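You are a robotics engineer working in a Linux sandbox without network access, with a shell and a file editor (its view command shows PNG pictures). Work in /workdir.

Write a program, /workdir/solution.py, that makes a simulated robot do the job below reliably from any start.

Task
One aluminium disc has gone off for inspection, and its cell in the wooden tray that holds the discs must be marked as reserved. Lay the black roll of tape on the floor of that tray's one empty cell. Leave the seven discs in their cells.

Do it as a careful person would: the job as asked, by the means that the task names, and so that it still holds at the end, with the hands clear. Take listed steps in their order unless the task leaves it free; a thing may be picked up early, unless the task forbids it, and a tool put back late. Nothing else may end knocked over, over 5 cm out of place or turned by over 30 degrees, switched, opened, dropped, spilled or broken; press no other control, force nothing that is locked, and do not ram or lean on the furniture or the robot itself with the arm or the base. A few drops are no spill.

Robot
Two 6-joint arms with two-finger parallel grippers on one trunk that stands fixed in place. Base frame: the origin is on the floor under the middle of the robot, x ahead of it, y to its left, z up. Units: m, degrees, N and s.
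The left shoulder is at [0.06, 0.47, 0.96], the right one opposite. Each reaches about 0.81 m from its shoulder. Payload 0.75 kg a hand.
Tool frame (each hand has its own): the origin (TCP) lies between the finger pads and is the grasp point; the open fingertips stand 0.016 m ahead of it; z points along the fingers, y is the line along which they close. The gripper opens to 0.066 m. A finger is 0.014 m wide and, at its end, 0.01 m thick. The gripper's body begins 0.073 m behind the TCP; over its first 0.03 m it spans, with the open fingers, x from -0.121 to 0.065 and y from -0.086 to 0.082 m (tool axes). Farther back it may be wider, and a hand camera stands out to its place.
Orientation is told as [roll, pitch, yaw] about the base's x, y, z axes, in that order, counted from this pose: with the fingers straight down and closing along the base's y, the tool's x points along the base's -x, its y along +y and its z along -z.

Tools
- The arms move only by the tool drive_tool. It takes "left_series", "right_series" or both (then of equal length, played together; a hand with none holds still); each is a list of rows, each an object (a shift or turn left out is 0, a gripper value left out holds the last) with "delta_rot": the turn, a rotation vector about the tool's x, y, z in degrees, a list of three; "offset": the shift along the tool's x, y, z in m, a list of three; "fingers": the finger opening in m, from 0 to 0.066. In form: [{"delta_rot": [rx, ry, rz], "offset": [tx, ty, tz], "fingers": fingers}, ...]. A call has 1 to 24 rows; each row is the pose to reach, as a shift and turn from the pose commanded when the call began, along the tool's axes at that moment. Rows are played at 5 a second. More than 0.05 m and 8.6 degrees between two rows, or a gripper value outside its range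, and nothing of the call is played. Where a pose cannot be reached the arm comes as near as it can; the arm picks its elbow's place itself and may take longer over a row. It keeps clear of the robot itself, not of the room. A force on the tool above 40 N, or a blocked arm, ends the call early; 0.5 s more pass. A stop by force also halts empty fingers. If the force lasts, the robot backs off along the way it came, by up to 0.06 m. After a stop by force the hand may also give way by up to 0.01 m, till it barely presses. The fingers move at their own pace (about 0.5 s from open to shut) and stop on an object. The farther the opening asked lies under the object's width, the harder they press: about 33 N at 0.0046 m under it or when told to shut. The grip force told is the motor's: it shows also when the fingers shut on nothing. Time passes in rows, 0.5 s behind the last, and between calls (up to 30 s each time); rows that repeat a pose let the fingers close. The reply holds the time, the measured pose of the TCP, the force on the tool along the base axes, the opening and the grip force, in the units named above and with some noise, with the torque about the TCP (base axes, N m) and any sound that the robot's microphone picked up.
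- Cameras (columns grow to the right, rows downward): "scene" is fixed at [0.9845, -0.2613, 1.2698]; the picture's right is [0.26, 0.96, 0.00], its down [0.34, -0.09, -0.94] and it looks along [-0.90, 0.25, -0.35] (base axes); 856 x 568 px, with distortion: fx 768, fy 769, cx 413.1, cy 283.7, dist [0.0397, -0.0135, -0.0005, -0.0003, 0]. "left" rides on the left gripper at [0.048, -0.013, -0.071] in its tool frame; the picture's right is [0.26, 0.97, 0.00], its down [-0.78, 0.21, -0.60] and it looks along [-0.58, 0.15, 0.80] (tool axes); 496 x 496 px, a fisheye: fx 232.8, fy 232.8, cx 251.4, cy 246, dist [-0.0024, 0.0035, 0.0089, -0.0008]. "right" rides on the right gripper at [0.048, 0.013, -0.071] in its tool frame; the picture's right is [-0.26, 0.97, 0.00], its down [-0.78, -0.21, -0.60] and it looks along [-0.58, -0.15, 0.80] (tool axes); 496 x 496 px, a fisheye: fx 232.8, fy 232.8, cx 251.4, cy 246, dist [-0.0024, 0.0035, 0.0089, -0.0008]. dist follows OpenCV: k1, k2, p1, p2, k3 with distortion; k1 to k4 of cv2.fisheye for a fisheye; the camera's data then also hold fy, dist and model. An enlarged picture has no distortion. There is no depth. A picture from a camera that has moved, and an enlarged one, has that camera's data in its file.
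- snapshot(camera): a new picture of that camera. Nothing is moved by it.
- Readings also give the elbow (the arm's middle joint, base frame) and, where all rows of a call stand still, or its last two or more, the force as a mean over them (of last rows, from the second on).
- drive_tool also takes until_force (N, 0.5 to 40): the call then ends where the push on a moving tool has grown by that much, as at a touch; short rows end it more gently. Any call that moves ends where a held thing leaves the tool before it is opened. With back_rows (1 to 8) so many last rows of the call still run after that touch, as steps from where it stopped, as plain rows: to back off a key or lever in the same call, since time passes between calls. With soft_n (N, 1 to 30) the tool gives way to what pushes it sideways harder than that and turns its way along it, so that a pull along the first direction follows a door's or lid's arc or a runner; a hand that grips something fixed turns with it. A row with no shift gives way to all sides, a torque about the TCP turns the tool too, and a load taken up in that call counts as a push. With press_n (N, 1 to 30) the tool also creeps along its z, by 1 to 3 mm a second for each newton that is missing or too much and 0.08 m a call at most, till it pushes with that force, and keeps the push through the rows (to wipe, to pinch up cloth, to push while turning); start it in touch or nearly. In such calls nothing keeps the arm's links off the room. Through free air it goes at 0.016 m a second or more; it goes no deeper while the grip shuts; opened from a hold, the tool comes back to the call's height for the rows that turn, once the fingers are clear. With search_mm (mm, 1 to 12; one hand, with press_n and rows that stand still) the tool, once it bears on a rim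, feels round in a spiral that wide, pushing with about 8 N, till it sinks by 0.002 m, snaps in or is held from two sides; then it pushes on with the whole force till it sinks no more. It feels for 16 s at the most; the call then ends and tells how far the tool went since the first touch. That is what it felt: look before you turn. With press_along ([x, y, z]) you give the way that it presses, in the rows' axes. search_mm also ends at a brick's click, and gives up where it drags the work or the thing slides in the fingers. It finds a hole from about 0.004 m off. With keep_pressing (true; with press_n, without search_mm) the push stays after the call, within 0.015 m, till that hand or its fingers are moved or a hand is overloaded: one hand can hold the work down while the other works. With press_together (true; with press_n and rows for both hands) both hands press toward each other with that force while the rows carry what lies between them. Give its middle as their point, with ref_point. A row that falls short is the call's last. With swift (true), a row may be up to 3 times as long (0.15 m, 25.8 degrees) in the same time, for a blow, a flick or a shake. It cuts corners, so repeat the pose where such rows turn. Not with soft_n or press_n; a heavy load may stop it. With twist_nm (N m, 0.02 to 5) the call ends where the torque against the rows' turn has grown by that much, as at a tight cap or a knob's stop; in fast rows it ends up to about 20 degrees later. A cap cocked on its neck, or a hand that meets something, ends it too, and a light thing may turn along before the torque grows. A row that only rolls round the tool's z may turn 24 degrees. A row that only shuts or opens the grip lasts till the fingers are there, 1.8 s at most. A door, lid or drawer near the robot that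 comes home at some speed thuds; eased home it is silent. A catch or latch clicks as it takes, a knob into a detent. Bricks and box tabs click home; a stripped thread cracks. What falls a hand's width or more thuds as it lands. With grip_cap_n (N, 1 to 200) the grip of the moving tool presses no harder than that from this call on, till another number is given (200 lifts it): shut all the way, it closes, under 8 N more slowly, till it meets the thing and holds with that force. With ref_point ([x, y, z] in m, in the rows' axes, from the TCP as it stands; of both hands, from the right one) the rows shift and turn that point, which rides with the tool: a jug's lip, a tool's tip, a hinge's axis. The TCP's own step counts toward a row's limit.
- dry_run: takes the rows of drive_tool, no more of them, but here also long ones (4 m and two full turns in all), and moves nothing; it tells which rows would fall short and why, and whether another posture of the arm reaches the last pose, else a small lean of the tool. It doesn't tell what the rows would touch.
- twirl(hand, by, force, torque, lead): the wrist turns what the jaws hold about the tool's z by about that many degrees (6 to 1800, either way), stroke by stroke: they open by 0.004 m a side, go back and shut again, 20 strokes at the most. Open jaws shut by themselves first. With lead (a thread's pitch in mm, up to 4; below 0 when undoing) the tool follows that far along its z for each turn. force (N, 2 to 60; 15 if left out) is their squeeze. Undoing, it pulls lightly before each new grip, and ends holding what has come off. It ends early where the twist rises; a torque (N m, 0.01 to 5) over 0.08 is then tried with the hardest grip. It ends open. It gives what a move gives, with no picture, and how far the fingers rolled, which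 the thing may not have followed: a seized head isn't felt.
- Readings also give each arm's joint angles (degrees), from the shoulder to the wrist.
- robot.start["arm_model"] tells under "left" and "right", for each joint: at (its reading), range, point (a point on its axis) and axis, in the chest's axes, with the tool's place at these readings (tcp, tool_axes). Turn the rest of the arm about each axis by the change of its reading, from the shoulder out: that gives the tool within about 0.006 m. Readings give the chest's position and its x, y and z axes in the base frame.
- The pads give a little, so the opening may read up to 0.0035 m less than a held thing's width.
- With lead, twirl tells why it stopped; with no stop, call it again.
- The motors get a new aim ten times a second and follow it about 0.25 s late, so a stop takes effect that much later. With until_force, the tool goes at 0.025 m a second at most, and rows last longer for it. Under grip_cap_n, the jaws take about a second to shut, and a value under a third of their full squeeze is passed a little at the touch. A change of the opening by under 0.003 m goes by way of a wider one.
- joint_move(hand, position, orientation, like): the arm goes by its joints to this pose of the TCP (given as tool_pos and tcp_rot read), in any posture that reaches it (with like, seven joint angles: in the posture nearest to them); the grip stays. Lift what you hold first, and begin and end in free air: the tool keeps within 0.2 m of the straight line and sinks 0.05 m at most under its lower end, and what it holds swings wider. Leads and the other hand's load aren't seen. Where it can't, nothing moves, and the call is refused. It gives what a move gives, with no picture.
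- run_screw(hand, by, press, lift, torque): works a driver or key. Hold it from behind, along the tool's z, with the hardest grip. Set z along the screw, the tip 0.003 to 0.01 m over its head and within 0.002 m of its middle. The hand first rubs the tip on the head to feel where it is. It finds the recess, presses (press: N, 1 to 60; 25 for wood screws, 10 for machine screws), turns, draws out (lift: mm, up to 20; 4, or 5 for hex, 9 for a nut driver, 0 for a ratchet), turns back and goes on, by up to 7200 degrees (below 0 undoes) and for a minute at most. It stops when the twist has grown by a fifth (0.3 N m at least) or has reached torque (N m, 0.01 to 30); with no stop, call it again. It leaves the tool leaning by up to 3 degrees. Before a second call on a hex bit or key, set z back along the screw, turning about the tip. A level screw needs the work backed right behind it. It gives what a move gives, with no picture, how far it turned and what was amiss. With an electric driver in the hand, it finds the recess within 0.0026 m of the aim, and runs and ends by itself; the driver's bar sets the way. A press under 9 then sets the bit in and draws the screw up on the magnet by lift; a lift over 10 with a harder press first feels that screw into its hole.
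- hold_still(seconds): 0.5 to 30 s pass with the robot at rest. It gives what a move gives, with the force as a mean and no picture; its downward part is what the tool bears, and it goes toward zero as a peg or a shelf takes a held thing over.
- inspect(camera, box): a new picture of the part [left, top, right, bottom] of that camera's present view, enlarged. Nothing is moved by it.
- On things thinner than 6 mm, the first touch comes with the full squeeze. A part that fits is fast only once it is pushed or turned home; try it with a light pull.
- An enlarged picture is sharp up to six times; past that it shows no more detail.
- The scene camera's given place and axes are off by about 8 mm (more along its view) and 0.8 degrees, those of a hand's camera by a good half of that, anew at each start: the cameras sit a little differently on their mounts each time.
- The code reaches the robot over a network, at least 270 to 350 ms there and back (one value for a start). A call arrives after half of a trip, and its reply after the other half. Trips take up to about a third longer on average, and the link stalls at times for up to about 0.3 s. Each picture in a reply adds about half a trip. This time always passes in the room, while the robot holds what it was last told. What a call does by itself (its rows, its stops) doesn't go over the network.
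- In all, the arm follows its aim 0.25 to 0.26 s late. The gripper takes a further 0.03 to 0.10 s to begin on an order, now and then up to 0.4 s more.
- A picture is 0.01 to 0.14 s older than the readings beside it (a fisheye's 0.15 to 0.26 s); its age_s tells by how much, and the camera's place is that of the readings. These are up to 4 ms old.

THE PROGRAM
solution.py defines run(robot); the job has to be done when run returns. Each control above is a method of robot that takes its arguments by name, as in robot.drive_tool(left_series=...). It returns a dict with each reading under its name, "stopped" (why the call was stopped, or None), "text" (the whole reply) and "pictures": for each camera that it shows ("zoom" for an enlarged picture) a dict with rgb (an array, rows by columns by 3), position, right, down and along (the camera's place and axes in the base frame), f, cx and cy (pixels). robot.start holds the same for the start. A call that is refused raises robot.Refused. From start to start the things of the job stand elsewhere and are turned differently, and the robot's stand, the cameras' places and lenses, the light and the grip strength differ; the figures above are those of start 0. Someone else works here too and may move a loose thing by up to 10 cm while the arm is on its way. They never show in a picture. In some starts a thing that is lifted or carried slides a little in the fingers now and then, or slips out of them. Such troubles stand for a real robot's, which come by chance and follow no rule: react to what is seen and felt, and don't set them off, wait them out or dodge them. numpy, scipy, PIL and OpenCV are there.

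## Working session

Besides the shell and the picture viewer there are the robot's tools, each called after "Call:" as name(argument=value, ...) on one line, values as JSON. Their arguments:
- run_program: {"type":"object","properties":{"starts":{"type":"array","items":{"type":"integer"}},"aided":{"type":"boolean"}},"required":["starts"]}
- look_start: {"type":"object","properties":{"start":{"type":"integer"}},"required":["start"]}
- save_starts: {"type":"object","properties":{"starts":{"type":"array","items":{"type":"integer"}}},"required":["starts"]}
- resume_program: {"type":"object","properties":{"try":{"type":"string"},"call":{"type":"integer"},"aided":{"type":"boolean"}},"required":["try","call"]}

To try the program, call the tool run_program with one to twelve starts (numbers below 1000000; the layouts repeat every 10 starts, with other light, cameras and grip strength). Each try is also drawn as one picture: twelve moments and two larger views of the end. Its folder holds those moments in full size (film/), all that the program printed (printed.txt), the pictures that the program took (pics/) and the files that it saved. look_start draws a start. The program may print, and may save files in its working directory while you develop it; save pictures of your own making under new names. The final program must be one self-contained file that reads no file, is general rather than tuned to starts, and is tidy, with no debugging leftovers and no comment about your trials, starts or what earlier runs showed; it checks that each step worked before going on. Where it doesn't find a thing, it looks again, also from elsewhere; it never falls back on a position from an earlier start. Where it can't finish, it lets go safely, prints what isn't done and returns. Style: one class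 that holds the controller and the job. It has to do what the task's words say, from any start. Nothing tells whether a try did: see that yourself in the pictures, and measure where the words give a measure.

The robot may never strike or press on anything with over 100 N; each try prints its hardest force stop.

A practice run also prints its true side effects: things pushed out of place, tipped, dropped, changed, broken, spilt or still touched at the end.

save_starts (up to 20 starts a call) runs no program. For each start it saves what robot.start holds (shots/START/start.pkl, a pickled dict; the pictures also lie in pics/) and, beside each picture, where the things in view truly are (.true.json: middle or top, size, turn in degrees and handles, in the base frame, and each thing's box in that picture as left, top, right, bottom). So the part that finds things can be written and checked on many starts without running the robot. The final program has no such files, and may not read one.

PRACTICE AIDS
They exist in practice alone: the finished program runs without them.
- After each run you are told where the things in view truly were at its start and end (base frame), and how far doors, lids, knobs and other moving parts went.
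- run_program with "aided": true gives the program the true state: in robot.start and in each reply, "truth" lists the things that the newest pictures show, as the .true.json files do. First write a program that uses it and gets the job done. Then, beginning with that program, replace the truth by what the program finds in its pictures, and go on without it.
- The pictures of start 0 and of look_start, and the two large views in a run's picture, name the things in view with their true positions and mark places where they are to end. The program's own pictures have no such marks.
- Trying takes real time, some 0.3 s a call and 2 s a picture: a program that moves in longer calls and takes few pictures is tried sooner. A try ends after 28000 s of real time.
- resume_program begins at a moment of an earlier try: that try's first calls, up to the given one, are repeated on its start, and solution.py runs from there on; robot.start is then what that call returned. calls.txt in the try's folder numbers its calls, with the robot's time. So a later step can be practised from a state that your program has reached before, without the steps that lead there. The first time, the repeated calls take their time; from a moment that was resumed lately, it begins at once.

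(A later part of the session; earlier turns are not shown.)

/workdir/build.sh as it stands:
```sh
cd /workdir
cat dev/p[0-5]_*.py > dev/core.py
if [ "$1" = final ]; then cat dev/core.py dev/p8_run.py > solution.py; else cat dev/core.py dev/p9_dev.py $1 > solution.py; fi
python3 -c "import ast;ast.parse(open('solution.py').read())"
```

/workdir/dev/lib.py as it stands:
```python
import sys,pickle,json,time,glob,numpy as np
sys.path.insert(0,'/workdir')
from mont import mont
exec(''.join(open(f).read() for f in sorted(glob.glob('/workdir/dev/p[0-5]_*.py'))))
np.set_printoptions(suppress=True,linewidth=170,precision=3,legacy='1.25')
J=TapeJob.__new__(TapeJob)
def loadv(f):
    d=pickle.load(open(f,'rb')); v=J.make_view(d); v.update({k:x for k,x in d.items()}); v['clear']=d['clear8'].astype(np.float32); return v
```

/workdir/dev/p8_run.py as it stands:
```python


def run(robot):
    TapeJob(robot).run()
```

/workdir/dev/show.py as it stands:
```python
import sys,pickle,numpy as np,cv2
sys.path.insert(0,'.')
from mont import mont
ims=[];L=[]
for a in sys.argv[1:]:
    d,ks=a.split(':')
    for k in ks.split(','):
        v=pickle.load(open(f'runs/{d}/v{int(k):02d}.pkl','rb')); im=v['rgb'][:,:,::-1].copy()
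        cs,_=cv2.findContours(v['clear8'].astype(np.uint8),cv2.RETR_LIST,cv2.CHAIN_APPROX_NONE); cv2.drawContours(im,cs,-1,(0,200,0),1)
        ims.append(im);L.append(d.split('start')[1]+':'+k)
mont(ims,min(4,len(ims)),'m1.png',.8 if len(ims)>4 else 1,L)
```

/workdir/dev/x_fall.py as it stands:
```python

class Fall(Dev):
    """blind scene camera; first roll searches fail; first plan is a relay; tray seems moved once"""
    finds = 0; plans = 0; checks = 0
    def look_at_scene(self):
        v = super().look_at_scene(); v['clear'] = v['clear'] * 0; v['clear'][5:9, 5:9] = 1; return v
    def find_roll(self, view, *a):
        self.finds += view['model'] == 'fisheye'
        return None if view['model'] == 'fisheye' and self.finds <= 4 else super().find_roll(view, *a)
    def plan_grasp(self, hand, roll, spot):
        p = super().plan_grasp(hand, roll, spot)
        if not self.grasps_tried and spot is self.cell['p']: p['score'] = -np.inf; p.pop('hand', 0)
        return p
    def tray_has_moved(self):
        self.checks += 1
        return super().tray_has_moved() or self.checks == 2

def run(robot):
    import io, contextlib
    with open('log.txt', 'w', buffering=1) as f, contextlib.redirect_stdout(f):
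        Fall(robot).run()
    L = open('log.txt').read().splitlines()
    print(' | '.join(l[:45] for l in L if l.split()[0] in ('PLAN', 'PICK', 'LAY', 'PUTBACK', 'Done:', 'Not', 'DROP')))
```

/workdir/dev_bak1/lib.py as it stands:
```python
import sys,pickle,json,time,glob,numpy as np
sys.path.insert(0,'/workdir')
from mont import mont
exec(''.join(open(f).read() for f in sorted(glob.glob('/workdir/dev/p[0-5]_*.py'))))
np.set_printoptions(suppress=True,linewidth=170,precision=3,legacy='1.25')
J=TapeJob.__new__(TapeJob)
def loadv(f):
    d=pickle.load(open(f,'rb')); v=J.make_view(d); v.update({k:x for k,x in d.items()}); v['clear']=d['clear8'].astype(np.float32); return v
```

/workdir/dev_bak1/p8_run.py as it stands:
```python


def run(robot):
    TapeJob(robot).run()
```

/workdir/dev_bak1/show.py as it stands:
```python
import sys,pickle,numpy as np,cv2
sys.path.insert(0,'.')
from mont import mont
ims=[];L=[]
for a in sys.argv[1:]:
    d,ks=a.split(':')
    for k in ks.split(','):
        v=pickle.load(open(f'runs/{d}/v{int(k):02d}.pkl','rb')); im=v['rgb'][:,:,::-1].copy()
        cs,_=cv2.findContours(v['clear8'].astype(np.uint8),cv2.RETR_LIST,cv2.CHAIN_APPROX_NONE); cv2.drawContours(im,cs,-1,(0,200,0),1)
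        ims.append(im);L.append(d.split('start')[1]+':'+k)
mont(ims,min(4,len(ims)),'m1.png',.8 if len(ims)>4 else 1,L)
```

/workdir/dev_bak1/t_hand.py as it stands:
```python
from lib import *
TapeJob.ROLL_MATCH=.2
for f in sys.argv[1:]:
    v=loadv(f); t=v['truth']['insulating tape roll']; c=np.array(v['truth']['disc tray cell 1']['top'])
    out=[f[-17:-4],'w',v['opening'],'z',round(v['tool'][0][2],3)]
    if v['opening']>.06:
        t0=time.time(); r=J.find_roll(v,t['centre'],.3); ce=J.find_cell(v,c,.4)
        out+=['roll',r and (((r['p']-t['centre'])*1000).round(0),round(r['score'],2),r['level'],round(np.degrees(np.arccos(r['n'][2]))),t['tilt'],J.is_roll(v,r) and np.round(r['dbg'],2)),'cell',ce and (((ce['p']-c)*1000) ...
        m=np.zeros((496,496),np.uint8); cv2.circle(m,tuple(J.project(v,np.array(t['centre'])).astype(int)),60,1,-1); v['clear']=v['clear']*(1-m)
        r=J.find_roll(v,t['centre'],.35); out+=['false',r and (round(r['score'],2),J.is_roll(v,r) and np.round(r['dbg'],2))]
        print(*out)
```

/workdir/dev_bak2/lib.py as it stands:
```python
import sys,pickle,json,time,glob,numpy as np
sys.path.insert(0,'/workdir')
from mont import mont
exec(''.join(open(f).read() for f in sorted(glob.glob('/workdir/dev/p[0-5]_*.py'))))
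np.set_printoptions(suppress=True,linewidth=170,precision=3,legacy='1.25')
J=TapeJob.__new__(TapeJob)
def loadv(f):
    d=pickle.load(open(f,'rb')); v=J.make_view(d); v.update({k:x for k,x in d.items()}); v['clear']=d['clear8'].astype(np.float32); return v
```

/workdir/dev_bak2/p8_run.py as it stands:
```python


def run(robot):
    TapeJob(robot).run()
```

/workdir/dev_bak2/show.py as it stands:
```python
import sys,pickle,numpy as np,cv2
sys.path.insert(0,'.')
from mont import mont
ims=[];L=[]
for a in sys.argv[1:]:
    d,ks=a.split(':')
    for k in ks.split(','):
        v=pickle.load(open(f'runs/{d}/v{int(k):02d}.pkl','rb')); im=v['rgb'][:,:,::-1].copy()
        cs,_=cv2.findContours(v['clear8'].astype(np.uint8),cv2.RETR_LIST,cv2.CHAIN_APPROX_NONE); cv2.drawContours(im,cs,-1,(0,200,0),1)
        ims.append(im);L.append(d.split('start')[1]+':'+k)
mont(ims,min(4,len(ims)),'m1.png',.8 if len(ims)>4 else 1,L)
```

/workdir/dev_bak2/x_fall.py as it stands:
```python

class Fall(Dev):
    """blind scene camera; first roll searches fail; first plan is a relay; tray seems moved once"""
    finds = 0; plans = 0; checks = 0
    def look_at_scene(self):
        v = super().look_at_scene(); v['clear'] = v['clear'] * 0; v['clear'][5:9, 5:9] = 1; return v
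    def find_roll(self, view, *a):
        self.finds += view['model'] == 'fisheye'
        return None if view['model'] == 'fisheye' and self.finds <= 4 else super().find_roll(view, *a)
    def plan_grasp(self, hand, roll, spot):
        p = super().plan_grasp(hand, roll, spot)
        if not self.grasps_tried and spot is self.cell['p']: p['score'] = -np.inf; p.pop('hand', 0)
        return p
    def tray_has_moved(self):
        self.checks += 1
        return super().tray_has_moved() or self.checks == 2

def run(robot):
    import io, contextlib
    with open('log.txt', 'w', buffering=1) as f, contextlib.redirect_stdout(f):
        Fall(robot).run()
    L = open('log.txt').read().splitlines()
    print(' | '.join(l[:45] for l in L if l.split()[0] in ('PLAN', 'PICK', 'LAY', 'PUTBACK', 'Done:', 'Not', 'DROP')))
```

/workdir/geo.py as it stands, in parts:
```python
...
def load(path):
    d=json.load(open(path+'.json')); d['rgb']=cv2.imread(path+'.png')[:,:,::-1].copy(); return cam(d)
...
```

Call:
run_program(starts=[12,19,26,13], aided=true)

```text
start 12: the program ran to its end; ended at 310 s after 176 calls; force stops 0; side effects: none; picture: runs/019_start12/film.png
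truly, at the start (base frame, m): insulating tape roll middle [0.355, -0.003, 0.909], turned -44.0 degrees; disc tray cell 1 top [0.475, -0.134, 0.928], turned -45.0 degrees; plywood disc middle [0.515, 0.12, 0.912], turned -45.0 degrees; aluminium disc middle [0.559, -0.218, 0.937], turned -45.0 degrees; aluminium disc middle [0.556, -0.053, 0.937], turned -5.0 degrees; aluminium disc middle [0.638, 0.028, 0.937], turned 35.0 degrees; plywood box middle [0.625, 0.222, 0.975], turned -45.0 degrees; aluminium disc middle [0.64, -0.136, 0.937], turned -5.0 degrees; disc tray middle [0.639, -0.054, 0.92], turned -45.0 degrees
truly, at the end (base frame, m): insulating tape roll middle [0.477, -0.141, 0.937], turned -100.0 degrees; disc tray cell 1 top [0.475, -0.134, 0.928], turned -45.0 degrees; aluminium disc middle [0.559, -0.218, 0.937], turned -45.0 degrees; plywood box middle [0.625, 0.222, 0.975], turned -45.0 degrees
PLAN ('right', 'sc', 0.95, 'lean', 45.0, 'sid | PICK True 0.0193 | DROP rim -0.42307279566659556 -30 -90 | TIP | PLAN ('right', 'sc', 0.93, 'lean', 10.0, 'sid | PICK True 0.0176 | LAY True 0.0176 | Done: the roll lies in the empty cell.

start 19: the program ran to its end; ended at 288 s after 168 calls; force stops 0; side effects: none; picture: runs/019_start19/film.png
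truly, at the start (base frame, m): insulating tape roll middle [0.327, 0.239, 0.909], turned -58.0 degrees; disc tray cell 1 top [0.481, 0.253, 0.928], turned 0.0 degrees; plywood disc middle [0.33, 0.461, 0.912], turned 0.0 degrees; aluminium disc middle [0.481, 0.368, 0.937], turned 40.0 degrees; aluminium disc middle [0.481, 0.483, 0.937], turned 80.0 degrees; plywood box middle [0.335, 0.611, 0.975], turned 0.0 degrees; disc tray middle [0.54, 0.426, 0.92], turned 0.0 degrees; aluminium disc middle [0.599, 0.368, 0.937], turned 40.0 degrees; aluminium disc middle [0.599, 0.253, 0.937], turned 0.0 degrees; aluminium disc middle [0.599, 0.483, 0.937], turned 80.0 degrees
truly, at the end (base frame, m): insulating tape roll middle [0.485, 0.253, 0.937], turned -94.0 degrees; disc tray cell 1 top [0.481, 0.253, 0.928], turned 0.0 degrees; plywood disc middle [0.33, 0.461, 0.912], turned 0.0 degrees; aluminium disc middle [0.481, 0.368, 0.937], turned 40.0 degrees; aluminium disc middle [0.481, 0.483, 0.937], turned 80.0 degrees; disc tray middle [0.54, 0.426, 0.92], turned 0.0 degrees; aluminium disc middle [0.599, 0.368, 0.937], turned 40.0 degrees; aluminium disc middle [0.599, 0.253, 0.937], turned 0.0 degrees; aluminium disc middle [0.599, 0.483, 0.937], turned 80.0 degrees
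PLAN ('left', 'sc', 0.93, 'lean', 45.0, 'side | PICK True 0.0191 | DROP rim 0.2572350159533749 -75 -90 | TIP | PLAN ('left', 'sc', 0.98, 'lean', -0.0, 'side | PICK True 0.0173 | LAY True 0.0172 | Done: the roll lies in the empty cell.

start 26: the program ran to its end; ended at 307 s after 184 calls; force stops 0; side effects: none; picture: runs/019_start26/film.png
truly, at the start (base frame, m): insulating tape roll middle [0.477, -0.218, 0.909], turned 128.0 degrees; disc tray cell 1 top [0.566, -0.114, 0.928], turned -45.0 degrees; aluminium disc middle [0.65, -0.197, 0.937], turned -45.0 degrees; plywood disc middle [0.607, 0.14, 0.912], turned -45.0 degrees; aluminium disc middle [0.648, -0.032, 0.937], turned -5.0 degrees; aluminium disc middle [0.731, -0.116, 0.937], turned -5.0 degrees
truly, at the end (base frame, m): insulating tape roll middle [0.565, -0.118, 0.937], turned 75.0 degrees; disc tray cell 1 top [0.567, -0.113, 0.928], turned -45.0 degrees
PLAN ('right', 'sc', 0.98, 'lean', 45.0, 'sid | PICK True 0.0188 | DROP rim 0.18865693908599795 -45 -90 | TIP | TIP | PLAN ('right', 'sc', 0.86, 'lean', 30.0, 'sid | PICK True 0.0187 | LAY True 0.0185 | Done: the roll lies in the empty cell.

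start 13: the program ran to its end; ended at 306 s after 176 calls; force stops 0; side effects: none; picture: runs/019_start13/film.png
truly, at the start (base frame, m): insulating tape roll middle [0.383, -0.001, 0.909], turned -102.0 degrees; disc tray cell 1 top [0.516, -0.093, 0.928], turned -45.0 degrees; plywood disc middle [0.556, 0.161, 0.912], turned -45.0 degrees; aluminium disc middle [0.6, -0.177, 0.937], turned -45.0 degrees; aluminium disc middle [0.598, -0.012, 0.937], turned -5.0 degrees; aluminium disc middle [0.681, -0.095, 0.937], turned -5.0 degrees; aluminium disc middle [0.679, 0.069, 0.937], turned 35.0 degrees
truly, at the end (base frame, m): insulating tape roll middle [0.515, -0.095, 0.937], turned -47.0 degrees; disc tray cell 1 top [0.516, -0.093, 0.928], turned -45.0 degrees
PLAN ('right', 'sc', 0.97, 'lean', 45.0, 'sid | PICK True 0.0194 | DROP rim -0.5607505379347316 -30 -90 | TIP | PLAN ('right', 'sc', 0.88, 'lean', 20.0, 'sid | PICK True 0.0184 | LAY True 0.0183 | Done: the roll lies in the empty cell.
```

```bash
cd /workdir; sed -n '/DROP/,/^PLAN/p' runs/019_start26/log.txt | sed 's/lens.*TAPE/TAPE/; s/ E \[[^]]*\]//; s/array//g' | cut -c1-150 | sed -n '1p;12,200p' | head -100
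```

```text
DROP rim 0.18865693908599795 -45 -90
  drive #46 r 82.0 by [  0.   0. -26.] err [0.9 0.4 5.3] 0.3 F [2.5, 0.1, 5.5] w 0.0188 mg 36 
  drive #47 r 84.0 by [  0.   0. -21.] err [ 0.5 -0.4 -0.1] 0.1 F [2.4, 0.0, 4.8] w 0.0188 mg 42 
  drive #48 r 85.9 by [  0.   0. -16.] err [-0.2  0.2 -0.3] 0.1 F [3.1, 1.6, 5.8] w 0.0188 mg 47 
  drive #49 r 87.7 by [  0.   0. -12.] err [-1.2 -0.4 -1.5] 0.2 F [-2.7, -0.8, 2.4] w 0.0188 mg 52 
  drive #50 r 89.1 by [ 0.  0. -8.] err [0.8 0.2 0.9] 0.2 F [2.7, 0.1, 5.0] w 0.0188 mg 53 
  drive #51 r 90.5 by [ 0.  0. -6.] err [0.1 0.  0.7] 0.0 F [4.1, 0.7, 5.3] w 0.0188 mg 54 
  drive #52 r 92.0 by [ 0.  0. -5.] err [0.5 0.  0.3] 0.1 F [2.8, 0.1, 5.3] w 0.0188 mg 55 
  drive #53 r 93.5 by [ 0.  0. -5.] err [ 0.4  0.3 -0.2] 0.1 F [3.0, -0.6, 4.8] w 0.0188 mg 55 
  drive #54 r 94.9 by [ 0.  0. -5.] err [-0.5  0.  -1. ] 0.1 F [1.5, 0.2, 3.8] w 0.0188 mg 57 
  drive #55 r 96.2 by [ 0.  0. -4.] err [ 0.1 -0.1  1.2] 0.1 F [3.4, -1.3, 5.3] w 0.0188 mg 58 
  drive #56 r 97.4 by [ 0.  0. -3.] err [0.  0.1 2.6] 0.6 F [6.8, -0.3, 9.5] w 0.0187 mg 58 
LOWER left 0.8
  drive #59 r 103.2 by [ 25. -25.   5.] err [-2.   1.  -2.7] 0.2 F [-20.2, -3.0, -1.2] w 0.0304 mg 41 
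  drive #61 r 106.3 by [ 0.  0. 56.] err [  1.1   0.3 -18.3] 2.1 F [-3.1, 0.2, -6.9] w 0.0418 mg 28 
  drive #62 r 107.6 by [-1. -0. 18.] err [ 0.2  0.  -0.8] 0.5 F [2.5, 0.3, -6.1] w 0.0418 mg 27 
  drive #64 r 110.3 by [ 0.  0. 19.] err [ 0.   0.1 -1.7] 0.3 F [0.3, 0.7, -8.2] w 0.0656 mg 21 
  drive #65 r 115.9 by [ 44. 116.  85.] err [-1.5  0.8  2. ] 1.1 F [22.9, 14.2, 10.3] w 0.0656 mg 30 
LOOK v05 #66 right True tool [ 0.537 -0.152  1.1  ] dz 5.5 TAPE [0.503, -0.188, 0.935] 90
FIND cell fisheye (([ 0.567, -0.118,  0.928]), 'err', ([ 0.9, -4.5,  0. ]), 'sc', 1.0, 7)
FIND roll fisheye None
  drive #68 r 121.3 by [-32. -68. -54.] err [0.3 1.9 4.9] 1.1 F [15.7, 10.3, 3.9] w 0.0656 mg 43 
LOOK v06 #69 right True tool [ 0.506 -0.218  1.047] dz 2.2 TAPE [0.503, -0.188, 0.935] 90
FIND roll fisheye None
  drive #70 r 126.6 by [-25. -41.  -4.] err [-0.4 -0.9 -0.7] 0.6 F [16.4, 5.4, 2.9] w 0.0656 mg 133 
LOOK v07 #71 right True tool [ 0.48  -0.26   1.048] dz 7.4 TAPE [0.503, -0.188, 0.935] 90
FIND roll fisheye (([ 0.499, -0.189,  0.937]), 'err', ([-3.7, -0.7,  1.9]), 'sc', 0.59, False, ([-0.721,  0.693,  0.008]))
INCELL False [ 0.  97.5  8.9]
TIP
  drive #73 r 132.2 by [-2. 24.  0.] err [-1.7 -2.7 12.2] 1.6 F [-13.6, -6.2, -6.5] w 0.0 mg 111 
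  drive #74 r 133.9 by [-3. 25.  0.] err [-0.1 -0.2 -0.3] 0.2 F [-15.6, -8.2, -7.7] w 0.0 mg 79 
  drive #75 r 135.4 by [-2. 17.  0.] err [-0.2 -0.  -0.6] 0.3 F [-15.8, -10.2, -8.3] w 0.0 mg 55 
  drive #76 r 136.8 by [-1. 17.  0.] err [ 0.3 -0.2  0.3] 0.3 F [-18.2, -12.7, -10.3] w 0.0 mg 29 
  drive #77 r 138.3 by [-2. 17.  0.] err [1.8 1.3 4.3] 1.0 F [-1.4, -2.2, 1.2] w 0.0 mg 3 
  drive #78 r 140.4 by [  0.   0. -21.] err [  0.1   0.6 -17.3] 2.6 F [22.9, 16.5, 8.7] w 0.0 mg 13 
  drive #79 r 142.1 by [  0.   0. -11.] err [ 0.3  0.3 -2.4] 0.4 F [17.9, 12.1, 4.5] w 0.0 mg 17 
  drive #80 r 143.6 by [ 0.  0. -8.] err [ 0.2  0.  -1.4] 0.0 F [26.0, 18.2, 7.8] w 0.0 mg 21 
  drive #81 r 145.0 by [ 0.  0. -6.] err [-0.3  0.1 -0.8] 0.1 F [16.6, 11.5, 1.9] w 0.0 mg 23 
  drive #82 r 146.5 by [ 0.  0. -5.] err [0.3 0.  0.8] 0.0 F [24.3, 17.6, 5.6] w 0.0 mg 25 
  drive #83 r 147.9 by [ 0.  0. -5.] err [-0.3  0.  -1.1] 0.1 F [23.5, 18.4, 5.8] w 0.0 mg 27 
  drive #84 r 149.4 by [ 0.  0. -5.] err [0.2 0.2 2.3] 0.2 F [22.0, 16.9, 5.6] w 0.0 mg 28 
  drive #85 r 150.8 by [ 0.  0. -3.] err [-0.1 -0.2 -0.3] 0.0 F [18.9, 14.2, 3.7] w 0.0 mg 30 
LOWER left -0.3
  drive #86 r 152.3 by [ 14. -14.   0.] err [-2.1 -0.  -0.1] 0.4 F [13.4, 9.9, 0.8] w 0.0 mg 30 
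  drive #87 r 153.7 by [ 15. -14.   0.] err [0.  0.9 9.7] 1.0 F [-10.7, -5.9, -6.3] w 0.0 mg 26 
  drive #88 r 155.2 by [ 15. -15.   0.] err [ 0.6 -1.1  7.6] 1.0 F [-22.5, -13.3, -7.7] w 0.0 mg 20 
  drive #90 r 158.1 by [ 0.  0. 30.] err [0.2 0.2 1.2] 0.2 F [-23.9, -15.2, -10.4] w 0.0311 mg 8 
  drive #92 r 161.9 by [25. 52. 70.] err [  4.    1.  -21.3] 1.8 F [23.6, 14.2, 10.4] w 0.0661 mg 28 
LOOK v08 #93 right True tool [ 0.542 -0.152  1.076] dz 5.7 TAPE [0.51, -0.194, 0.936] 105
FIND cell fisheye (([ 0.566, -0.118,  0.928]), 'err', ([ 0.4, -4.2,  0. ]), 'sc', 1.0, 7)
FIND roll fisheye (([ 0.512, -0.196,  0.934]), 'err', ([ 1.8, -2.4, -1.7]), 'sc', 0.59, False, ([-0.681,  0.68 ,  0.271]))
  drive #95 r 166.8 by [-13. -48.  -4.] err [-3.9  0.3 18.3] 1.9 F [-21.1, -12.0, -12.2] w 0.0661 mg 19 
LOOK v09 #96 right True tool [ 0.525 -0.2    1.087] dz 2.6 TAPE [0.51, -0.194, 0.936] 105
FIND roll fisheye (([ 0.512, -0.197,  0.934]), 'err', ([ 2.2, -2.5, -2.4]), 'sc', 0.57, False, ([-0.695,  0.669,  0.262]))
INCELL False [-15.4  93.9   5.6]
TIP
  drive #98 r 172.1 by [-22.  10.   0.] err [ 0.  -1.3 -0.1] 0.4 F [-20.5, -14.8, -14.0] w 0.0003 mg 13 
  drive #99 r 173.8 by [-22.  11.   0.] err [1.6 0.7 3.6] 0.5 F [-0.9, -1.9, 3.0] w 0.0003 mg 2 
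  drive #100 r 176.0 by [  5.   4. -29.] err [  0.1  -0.4 -13.2] 1.9 F [14.7, 9.4, 6.7] w 0.0003 mg 13 
  drive #101 r 178.0 by [  0.   0. -18.] err [ 1.2  0.9 -8.1] 0.9 F [25.0, 17.9, 8.5] w 0.0003 mg 21 
  drive #102 r 179.6 by [  0.   0. -12.] err [-0.1  1.   0.1] 0.4 F [22.3, 16.8, 6.6] w 0.0003 mg 33 
  drive #103 r 181.1 by [ 0.  0. -9.] err [-0.4 -0.2  0.1] 0.1 F [18.5, 13.2, 5.4] w 0.0003 mg 37 
  drive #104 r 182.6 by [ 0.  0. -7.] err [-0.1  0.   1.1] 0.1 F [21.1, 14.5, 5.7] w 0.0003 mg 40 
  drive #105 r 184.1 by [ 0.  0. -5.] err [0.2 0.  0.9] 0.1 F [20.7, 14.7, 5.8] w 0.0003 mg 42 
  drive #106 r 185.6 by [ 0.  0. -5.] err [-0.2  0.1  0. ] 0.1 F [20.2, 14.6, 4.5] w 0.0003 mg 44 
  drive #107 r 187.0 by [ 0.  0. -5.] err [-0.1 -0.3 -0.3] 0.1 F [18.6, 13.5, 5.4] w 0.0003 mg 46 
  drive #108 r 188.5 by [ 0.  0. -5.] err [-0.2 -0.2  1.3] 0.1 F [13.2, 9.2, 1.5] w 0.0003 mg 48 
  drive #109 r 189.7 by [ 0.  0. -3.] err [0.3 0.5 0.5] 0.2 F [17.8, 11.3, 5.0] w 0.0003 mg 49 
LOWER left 0.1
  drive #110 r 191.1 by [ 14. -14.   0.] err [-1.5  0.8  5.8] 0.8 F [-11.9, -6.7, -6.9] w 0.0003 mg 47 
  drive #111 r 192.6 by [ 15. -15.   0.] err [ 0.1 -0.9  8.7] 1.0 F [-20.8, -11.9, -5.9] w 0.0003 mg 40 
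  drive #112 r 194.0 by [ 15. -14.   0.] err [-0.6  0.9  0.1] 0.1 F [-21.4, -12.4, -7.3] w 0.0003 mg 30 
  drive #114 r 196.9 by [ 0.  0. 30.] err [-0.7 -0.2 -0.8] 0.2 F [-24.0, -12.4, -9.9] w 0.0308 mg 19 
  drive #116 r 200.6 by [ 7. 65. 79.] err [  5.2   0.6 -18.6] 2.2 F [24.6, 15.9, 11.2] w 0.0658 mg 27 
LOOK v10 #117 right True tool [ 0.543 -0.152  1.083] dz 5.0 TAPE [0.525, -0.211, 0.909] 180
FIND cell fisheye (([ 0.567, -0.118,  0.928]), 'err', ([ 1. , -4.5,  0. ]), 'sc', 1.0, 7)
FIND roll fisheye (([ 0.518, -0.21 ,  0.937]), 'err', ([-7.4,  1.4, 27.5]), 'sc', 0.46, False, ([ 0.012, -0.358,  0.934]))
  drive #119 r 205.0 by [ -8. -61.  -9.] err [-1.7  0.8 10. ] 1.6 F [-2.2, -1.5, -4.1] w 0.0658 mg 22 
LOOK v11 #120 right True tool [ 0.533 -0.213  1.082] dz 2.8 TAPE [0.525, -0.211, 0.909] 180
FIND roll fisheye (([ 0.526, -0.214,  0.909]), 'err', ([ 1.1, -3.1,  0.5]), 'sc', 0.57, True, ([0., 0., 1.]))
INCELL False [-36.9  97.2 -18.5]
PLAN ('right', 'sc', 0.86, 'lean', 30.0, 'side', 1.0, 'swing', 0, ([ 0.567, -0.118,  0.928])) cpu 2.8
```

```bash
cd /workdir; python3 dev/show.py 019_start26:10,11,12,13; cat dev/t_hand.py
```

```text
from lib import *
from multiprocessing import Pool
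def stats(v,r):
    face=r["n"]*np.sign((v["p"]-r["p"])@r["n"])*J.HEIGHT/2
    px=J.project(v,J.circle(r,(J.OUTER+J.INNER)/2)+face); l=J.sample(v["light"],px)[J.sample(v["clear"],px)>.9]
    return round(float(l.std()),2), round(float(np.percentile(v["light"][v["clear"]>0],75)-np.median(l)),2)
def one(f):
    v=loadv(f); t=v['truth']['insulating tape roll']; c=v['truth']['disc tray cell 1']
    if v['opening']<.06: return
    J.cell=dict(p=np.array(c['top']),yaw=np.radians(c['yaw']))
    ce=np.array(t['centre']); vis=J.sample(v['clear'],J.project(v,J.circle(dict(p=ce,n=J.UP),.036))).mean()
    out=[f[5:-4],'vis',round(vis,2),'d',round(np.linalg.norm(ce-v['p']),2),'tilt',t['tilt']]
    r=J.find_roll(v,ce+[.03,.02,0],.3)
    out+=[r and (((r['p']-ce)*1000).round(0),round(r['score'],2),r['level'],round(np.degrees(np.arccos(r['n'][2]))),stats(v,r))]
    J.hide(v,np.r_[J.circle(dict(p=ce+[0,0,.03],n=J.UP),.045),J.circle(dict(p=ce-[0,0,.03],n=J.UP),.045)])
    r=J.find_roll(v,ce,.35); out+=['FALSE',(round(r['score'],2),stats(v,r),r['p'])] if r else []
    return ' '.join(map(str,out))
TapeJob.SEARCH_MATCH=float(sys.argv[1])
with Pool(2) as P:
    for o in P.imap(one,sys.argv[2:]):
        if o: print(o,flush=True)
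```

View /workdir/m1.png

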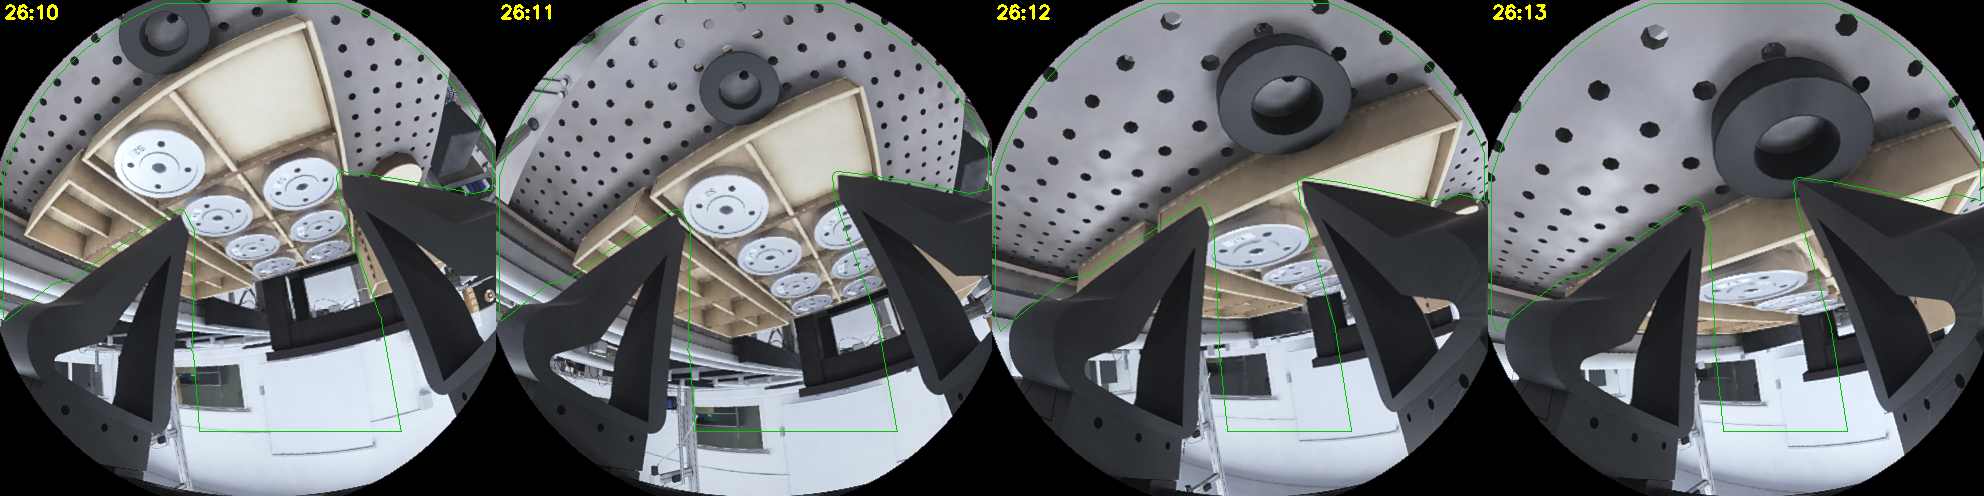

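```bash
cd /workdir; sh build.sh dev/x_fall.py
```

```text
(no output)
```

Call:
run_program(starts=[25,19,34], aided=true)

```text
start 25: the program ran to its end; ended at 140 s after 25 calls; force stops 0; side effects: none; picture: runs/020_start25/film.png
truly, at the start (base frame, m): insulating tape roll middle [0.546, 0.13, 0.909], turned 1.0 degrees; disc tray cell 1 top [0.606, -0.003, 0.928], turned -45.0 degrees; plywood disc middle [0.646, 0.251, 0.912], turned -45.0 degrees; aluminium disc middle [0.687, 0.078, 0.937], turned -5.0 degrees; aluminium disc middle [0.689, -0.087, 0.937], turned -45.0 degrees
truly, at the end (base frame, m): insulating tape roll middle [0.546, 0.13, 0.909], turned 1.0 degrees; disc tray cell 1 top [0.606, -0.003, 0.928], turned -45.0 degrees
PLAN None cpu 29.0 | PLAN None cpu 28.8 | PLAN None cpu 33.3 | Not done: the roll of tape could not be laid

start 19: the program ran to its end; ended at 71 s after 25 calls; force stops 0; side effects: none; picture: runs/020_start19/film.png
truly, at the start (base frame, m): insulating tape roll middle [0.327, 0.239, 0.909], turned -58.0 degrees; disc tray cell 1 top [0.481, 0.253, 0.928], turned 0.0 degrees; plywood disc middle [0.33, 0.461, 0.912], turned 0.0 degrees; aluminium disc middle [0.481, 0.368, 0.937], turned 40.0 degrees; aluminium disc middle [0.481, 0.483, 0.937], turned 80.0 degrees; plywood box middle [0.335, 0.611, 0.975], turned 0.0 degrees; disc tray middle [0.54, 0.426, 0.92], turned 0.0 degrees; aluminium disc middle [0.599, 0.368, 0.937], turned 40.0 degrees; aluminium disc middle [0.599, 0.253, 0.937], turned 0.0 degrees; aluminium disc middle [0.599, 0.483, 0.937], turned 80.0 degrees
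truly, at the end (base frame, m): insulating tape roll middle [0.327, 0.239, 0.909], turned -58.0 degrees; disc tray cell 1 top [0.481, 0.253, 0.928], turned 0.0 degrees; plywood disc middle [0.33, 0.461, 0.912], turned 0.0 degrees; aluminium disc middle [0.481, 0.368, 0.937], turned 40.0 degrees; aluminium disc middle [0.481, 0.483, 0.937], turned 80.0 degrees; disc tray middle [0.54, 0.426, 0.92], turned 0.0 degrees; aluminium disc middle [0.599, 0.368, 0.937], turned 40.0 degrees; aluminium disc middle [0.599, 0.483, 0.937], turned 80.0 degrees; aluminium disc middle [0.599, 0.253, 0.937], turned 0.0 degrees
PLAN None cpu 4.1 | PLAN None cpu 6.5 | PLAN None cpu 6.3 | Not done: the roll of tape could not be laid

start 34: the program ran to its end; ended at 116 s after 34 calls; force stops 0; side effects: none; picture: runs/020_start34/film.png
truly, at the start (base frame, m): insulating tape roll middle [0.482, 0.055, 0.909], turned 98.0 degrees; disc tray cell 1 top [0.544, -0.066, 0.928], turned -45.0 degrees; plywood disc middle [0.584, 0.188, 0.912], turned -45.0 degrees; aluminium disc middle [0.627, -0.149, 0.937], turned -45.0 degrees; aluminium disc middle [0.625, 0.016, 0.937], turned -5.0 degrees
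truly, at the end (base frame, m): insulating tape roll middle [0.482, 0.055, 0.909], turned 98.0 degrees; disc tray cell 1 top [0.544, -0.066, 0.928], turned -45.0 degrees
PLAN None cpu 7.0 | PLAN None cpu 12.2 | PLAN None cpu 20.3 | Not done: the roll of tape could not be laid
```

```bash
cd /workdir; sed -i "s/if not self.grasps_tried and spot is self.cell\['p'\]:/if not self.grasps_tried and 'score' in roll and spot is self.cell['p']:/" dev/x_fall.py; sh build.sh dev/x_fall.py; grep -n "grasps_tried and" solution.py
```

```text
1146:        if not self.grasps_tried and 'score' in roll and spot is self.cell['p']: p['score'] = -np.inf; p.pop('hand', 0)
```

Call:
run_program(starts=[25,19,34], aided=true)

```text
start 25: the program ran to its end; ended at 206 s after 119 calls; force stops 0; side effects: none; picture: runs/021_start25/film.png
truly, at the start (base frame, m): insulating tape roll middle [0.546, 0.13, 0.909], turned 1.0 degrees; disc tray cell 1 top [0.606, -0.003, 0.928], turned -45.0 degrees; plywood disc middle [0.646, 0.251, 0.912], turned -45.0 degrees; aluminium disc middle [0.687, 0.078, 0.937], turned -5.0 degrees; aluminium disc middle [0.689, -0.087, 0.937], turned -45.0 degrees
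truly, at the end (base frame, m): insulating tape roll middle [0.603, -0.002, 0.937], turned 10.0 degrees; disc tray cell 1 top [0.606, -0.003, 0.928], turned -45.0 degrees
PLAN ('left', 'sc', 0.9, 'lean', 25.0, 'side' | PICK False 0.0402 | PLAN ('left', 'sc', 0.53, 'lean', 45.0, 'side | PICK True 0.0193 | LAY True 0.0192 | Done: the roll lies in the empty cell.

start 19: the program ran to its end; ended at 336 s after 207 calls; force stops 0; side effects: none; picture: runs/021_start19/film.png
truly, at the start (base frame, m): insulating tape roll middle [0.327, 0.239, 0.909], turned -58.0 degrees; disc tray cell 1 top [0.481, 0.253, 0.928], turned 0.0 degrees; plywood disc middle [0.33, 0.461, 0.912], turned 0.0 degrees; aluminium disc middle [0.481, 0.368, 0.937], turned 40.0 degrees; aluminium disc middle [0.481, 0.483, 0.937], turned 80.0 degrees; plywood box middle [0.335, 0.611, 0.975], turned 0.0 degrees; disc tray middle [0.54, 0.426, 0.92], turned 0.0 degrees; aluminium disc middle [0.599, 0.368, 0.937], turned 40.0 degrees; aluminium disc middle [0.599, 0.253, 0.937], turned 0.0 degrees; aluminium disc middle [0.599, 0.483, 0.937], turned 80.0 degrees
truly, at the end (base frame, m): insulating tape roll middle [0.485, 0.253, 0.937], turned -57.0 degrees; disc tray cell 1 top [0.481, 0.253, 0.928], turned 0.0 degrees; plywood disc middle [0.33, 0.461, 0.912], turned 0.0 degrees; aluminium disc middle [0.481, 0.368, 0.937], turned 40.0 degrees; aluminium disc middle [0.481, 0.483, 0.937], turned 80.0 degrees; disc tray middle [0.54, 0.426, 0.92], turned 0.0 degrees; aluminium disc middle [0.599, 0.368, 0.937], turned 40.0 degrees; aluminium disc middle [0.599, 0.483, 0.937], turned 80.0 degrees; aluminium disc middle [0.599, 0.253, 0.937], turned 0.0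 degrees
PLAN ('left', 'sc', 1.0, 'lean', -0.0, 'side' | PICK True 0.0168 | LAY True 0.0168 | PLAN ('left', 'sc', 0.98, 'lean', -0.0, 'side | PICK True 0.0179 | LAY False 0.0174 | PUTBACK | PLAN ('left', 'sc', 0.98, 'lean', -0.0, 'side | PICK True 0.0167 | LAY True 0.0166 | Done: the roll lies in the empty cell.

start 34: the program ran to its end; ended at 508 s after 303 calls; force stops 0; side effects: none; picture: runs/021_start34/film.png
truly, at the start (base frame, m): insulating tape roll middle [0.482, 0.055, 0.909], turned 98.0 degrees; disc tray cell 1 top [0.544, -0.066, 0.928], turned -45.0 degrees; plywood disc middle [0.584, 0.188, 0.912], turned -45.0 degrees; aluminium disc middle [0.627, -0.149, 0.937], turned -45.0 degrees; aluminium disc middle [0.625, 0.016, 0.937], turned -5.0 degrees
truly, at the end (base frame, m): insulating tape roll middle [0.536, -0.066, 0.937], turned 74.0 degrees; disc tray cell 1 top [0.544, -0.066, 0.928], turned -45.0 degrees; plywood disc middle [0.585, 0.194, 0.912], turned -49.0 degrees
PLAN ('left', 'sc', 0.91, 'lean', 20.0, 'side | PLAN ('left', 'sc', 0.9, 'lean', 25.0, 'side' | PICK True 0.0186 | LAY True 0.0186 | PLAN ('left', 'sc', 0.54, 'lean', 45.0, 'side | PICK True 0.0196 | LAY False 0.0193 | PUTBACK | PLAN ('left', 'sc', 0.54, 'lean', 45.0, 'side | PICK False 0.04 | PLAN ('left', 'sc', 0.54, 'lean', 45.0, 'side | PICK False 0.0402 | PLAN ('left', 'sc', 0.49, 'lean', 45.0, 'side | PICK True 0.0192 | LAY True 0.0188 | Done: the roll lies in the empty cell.
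```

```bash
cd /workdir; grep -v '^  drive' runs/021_start34/log.txt | sed 's/lens.*TAPE/TAPE/; s/ E \[[^]]*\]//; s/array//g' | cut -c1-150 | sed -n '/PUTBACK/,$p' | head -60; cat > /tmp/ply.py <<'EOF'
import pickle,glob,sys
last=None
for f in sorted(glob.glob(f'/workdir/runs/{sys.argv[1]}/v*.pkl')):
    t=pickle.load(open(f,'rb'))['truth'].get('plywood disc')
    if t and (t['centre'],t['yaw'])!=last: last=(t['centre'],t['yaw']); print(f[-7:],last)
EOF
python3 /tmp/ply.py 021_start34
```

```text
PUTBACK
LOWER left 0.8
LOOK v23 #164 left True tool [0.491 0.006 1.086] dz 1.7 TAPE [0.546, 0.105, 0.909] 0
FIND cell fisheye (([ 0.54 , -0.068,  0.928]), 'err', ([-4.4, -1.8,  0. ]), 'sc', 1.0, 7)
FIND roll fisheye None
LOOK v24 #167 left True tool [0.526 0.102 1.03 ] dz 0.2 TAPE [0.546, 0.105, 0.909] 0
FIND roll fisheye (([0.547, 0.105, 0.909]), 'err', ([0.6, 0.2, 0.5]), 'sc', 0.57, True, ([0., 0., 1.]))
INCELL False [ 123.9 -121.   -18.5]
PLAN ('left', 'sc', 0.54, 'lean', 45.0, 'side', -1.0, 'swing', 0, ([ 0.54 , -0.068,  0.928])) cpu 3.5
LOWER left -0.8
LOOK v25 #180 left False tool [0.559 0.128 0.983] dz 0.2 TAPE [0.546, 0.105, 0.909] 0
TRACK [-0.6  3.8  0.5] 0.64
LOWER left -0.6
LOOK v26 #187 left False tool [0.558 0.129 0.953] dz 0.2 TAPE [0.546, 0.105, 0.909] 0
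TRACK [-1.2  3.7  0.5] 0.56
LOWER left 14.9
PICK False 0.04
LOOK v27 #199 left True tool [0.49  0.003 1.081] dz 1.3 TAPE [0.546, 0.105, 0.909] 0
FIND cell fisheye (([ 0.54 , -0.067,  0.928]), 'err', ([-3.8, -1.5,  0. ]), 'sc', 1.0, 7)
FIND roll fisheye None
LOOK v28 #202 left True tool [0.544 0.122 1.047] dz 0.4 TAPE [0.546, 0.105, 0.909] 0
FIND roll fisheye (([0.545, 0.106, 0.909]), 'err', ([-0.5,  1. ,  0.5]), 'sc', 0.62, True, ([0., 0., 1.]))
INCELL False [ 124.5 -121.   -18.5]
PLAN ('left', 'sc', 0.54, 'lean', 45.0, 'side', -1.0, 'swing', 0, ([ 0.54 , -0.067,  0.928])) cpu 3.4
LOWER left 0.5
LOOK v29 #216 left False tool [0.558 0.129 0.984] dz 0.4 TAPE [0.546, 0.105, 0.909] 0
TRACK [-0.6  3.5  0.5] 0.65
LOWER left -1.1
LOOK v30 #223 left False tool [0.557 0.13  0.952] dz 0.4 TAPE [0.546, 0.105, 0.909] 0
TRACK [-1.2  3.4  0.5] 0.62
LOWER left 14.6
PICK False 0.0402
LOOK v31 #235 left True tool [0.491 0.005 1.086] dz 1.2 TAPE [0.546, 0.105, 0.909] 0
FIND cell fisheye (([ 0.54 , -0.067,  0.928]), 'err', ([-3.6, -0.7,  0. ]), 'sc', 1.0, 7)
FIND roll fisheye None
LOOK v32 #238 left True tool [0.542 0.123 1.04 ] dz 0.3 TAPE [0.546, 0.105, 0.909] 0
FIND roll fisheye (([0.546, 0.105, 0.909]), 'err', ([0.1, 0.4, 0.5]), 'sc', 0.6, True, ([0., 0., 1.]))
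INCELL False [ 122.8 -120.7  -18.5]
PLAN ('left', 'sc', 0.49, 'lean', 45.0, 'side', 1.0, 'swing', 0, ([ 0.54 , -0.067,  0.928])) cpu 3.6
LOWER left -0.5
LOOK v33 #251 left True tool [0.528 0.088 0.984] dz 1.5 TAPE [0.546, 0.105, 0.909] 0
TRACK [1.5 1.6 0.5] 0.68
LOWER left -0.1
LOOK v34 #259 left True tool [0.531 0.09  0.953] dz 1.3 TAPE [0.546, 0.105, 0.909] 0
TRACK [1.2 1.6 0.5] 0.67
LOWER left 0.8
PICK True 0.0192
LOOK v35 #268 left True tool [0.531 0.091 0.993] dz 1.5 TAPE [0.55, 0.106, 0.979] 1
HOLD [ 5.1 25.6 14.7] was [ 8.2 24.5 12.7] lean 44.0 side -1.5 sc 0.73 err [1.9 0.1 0.5] tilt 1.0
WAY (0.79, 'swing', -15, 'extra', 4.0, ([0., 0., 0.]))
TRAYMOVED False 0
LOWER left 1.0
LOOK v36 #281 left True tool [ 0.515 -0.072  0.982] dz 1.6 TAPE [0.538, -0.068, 0.968] 3
HOLD [ 5.7 25.6 14.2] was [ 5.1 25.6 14.7] lean 44.2 side -0.7 sc 0.77 err [ 2.2 -0.2  0.7] tilt 2.9
LOWER left 2.2
LAY True 0.0188
LOOK v37 #299 left True tool [0.493 0.005 1.074] dz 1.2 TAPE [0.536, -0.066, 0.937] 0
FIND cell fisheye (([ 0.542, -0.068,  0.928]), 'err', ([-2.3, -1.6,  0. ]), 'sc', 0.54, 7)
FIND roll fisheye (([ 0.534, -0.066,  0.938]), 'err', ([-1.8,  0.2,  0.5]), 'sc', 0.84, True, ([0., 0., 1.]))
LOOK v38 #302 left True tool [ 0.501 -0.007  1.081] dz 1.5 TAPE [0.536, -0.066, 0.937] 0
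v00.pkl ([0.584, 0.188, 0.912], -45.0)
v18.pkl ([0.585, 0.191, 0.912], -45.0)
v27.pkl ([0.587, 0.192, 0.912], -48.0)
v31.pkl ([0.585, 0.194, 0.912], -49.0)
```

```bash
cd /workdir; python3 dev/show.py 021_start34:24,25,26,34; sed -n '/LOOK v26/,/LOOK v27/p' runs/021_start34/log.txt | cut -c1-140; cat > /tmp/o.py <<'EOF'
import sys; sys.path.insert(0,'/workdir/dev')
from lib import *
d=pickle.load(open('/workdir/runs/021_start34/plan25.pkl','rb')); o=d['obs']
near=o[np.linalg.norm(o[:,:2]-[.584,.188],axis=1)<.07]
print(len(near)); 
for z in np.unique(near[:,2].round(3)): 
    q=near[np.abs(near[:,2]-z)<.001]; print(z,len(q),np.linalg.norm(q[:,:2]-[.584,.188],axis=1).max().round(3), np.linalg.norm(q[:,:2]-[.546,.105],axis=1).min().round(3))
t=pickle.load(open('/workdir/runs/021_start34/v24.pkl','rb'))['truth']['plywood disc']; print(t)
EOF
python3 /tmp/o.py
```

```text
LOOK v26 #187 left False tool [0.558 0.129 0.953] E [ 1.2 -0.4 -1.8] dz 0.2 lens [ 2.1 -3.9 -3.8] 0.74 TAPE [0.546, 0.105, 0.909] 0
TRACK [-1.2  3.7  0.5] 0.56
  drive #188 l 329.4 by [-1.  2. -7.] err [-0.4 -1.1  1. ] 0.1 F [2.5, -3.6, 7.0] w 0.04 mg 125 
  drive #189 l 330.9 by [ 0.  0. -6.] err [ 0.1  0.6 -0.5] 0.1 F [2.5, -4.0, 6.2] w 0.04 mg 127 
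  drive #190 l 332.4 by [ 0.  0. -5.] err [ 0.7 -0.3  3.3] 0.6 F [0.7, 0.3, 11.9] w 0.04 mg 129 
  drive #191 l 333.8 by [ 0.  0. -5.] err [ 1.3 -0.2  4.7] 0.7 F [5.9, -3.9, 13.0] w 0.04 mg 130 
  drive #192 l 335.2 by [ 0.  0. -5.] err [0.5 0.2 5.2] 0.5 F [3.2, -1.6, 11.0] w 0.04 mg 131 
LOWER left 14.9
PICK False 0.04
  drive #193 l 336.9 by [ 0.  0. 57.] err [ -3.7   2.5 -43.1] 4.4 F [-0.6, 1.1, -9.3] w 0.0399 mg 118 
  drive #194 l 338.5 by [ 4. -3. 43.] err [0.6 0.3 0.7] 0.1 F [-3.3, 0.8, -8.6] w 0.0399 mg 113 
  drive #196 l 341.2 by [ 0.  0. 18.] err [-0.1  0.1 -2. ] 0.1 F [-0.8, 2.1, -9.8] w 0.0662 mg 108 
  drive #197 l 343.4 by [ -69. -125.   67.] err [-3.3  3.9 24.5] 2.0 F [-15.9, 18.1, -10.2] w 0.0662 mg 44 
  drive #198 l 344.6 by [  3.  -4. -25.] err [-1.2 -3.1 -0.5] 0.3 F [-15.2, 15.4, -7.7] w 0.0662 mg 44 
LOOK v27 #199 left True tool [0.49  0.003 1.081] E [ 1.9 -0.3 -2.5] dz 1.3 lens [ 2.1 -3.9 -3.8] 0.74 TAPE [0.546, 0.105, 0.909] 0
0
{'name': 'plywood disc', 'centre': [0.585, 0.191, 0.912], 'size': [0.09, 0.09, 0.024], 'yaw': -45.0, 'tilt': 0, 'foot_top_z': [0.9, 0.924]}
```

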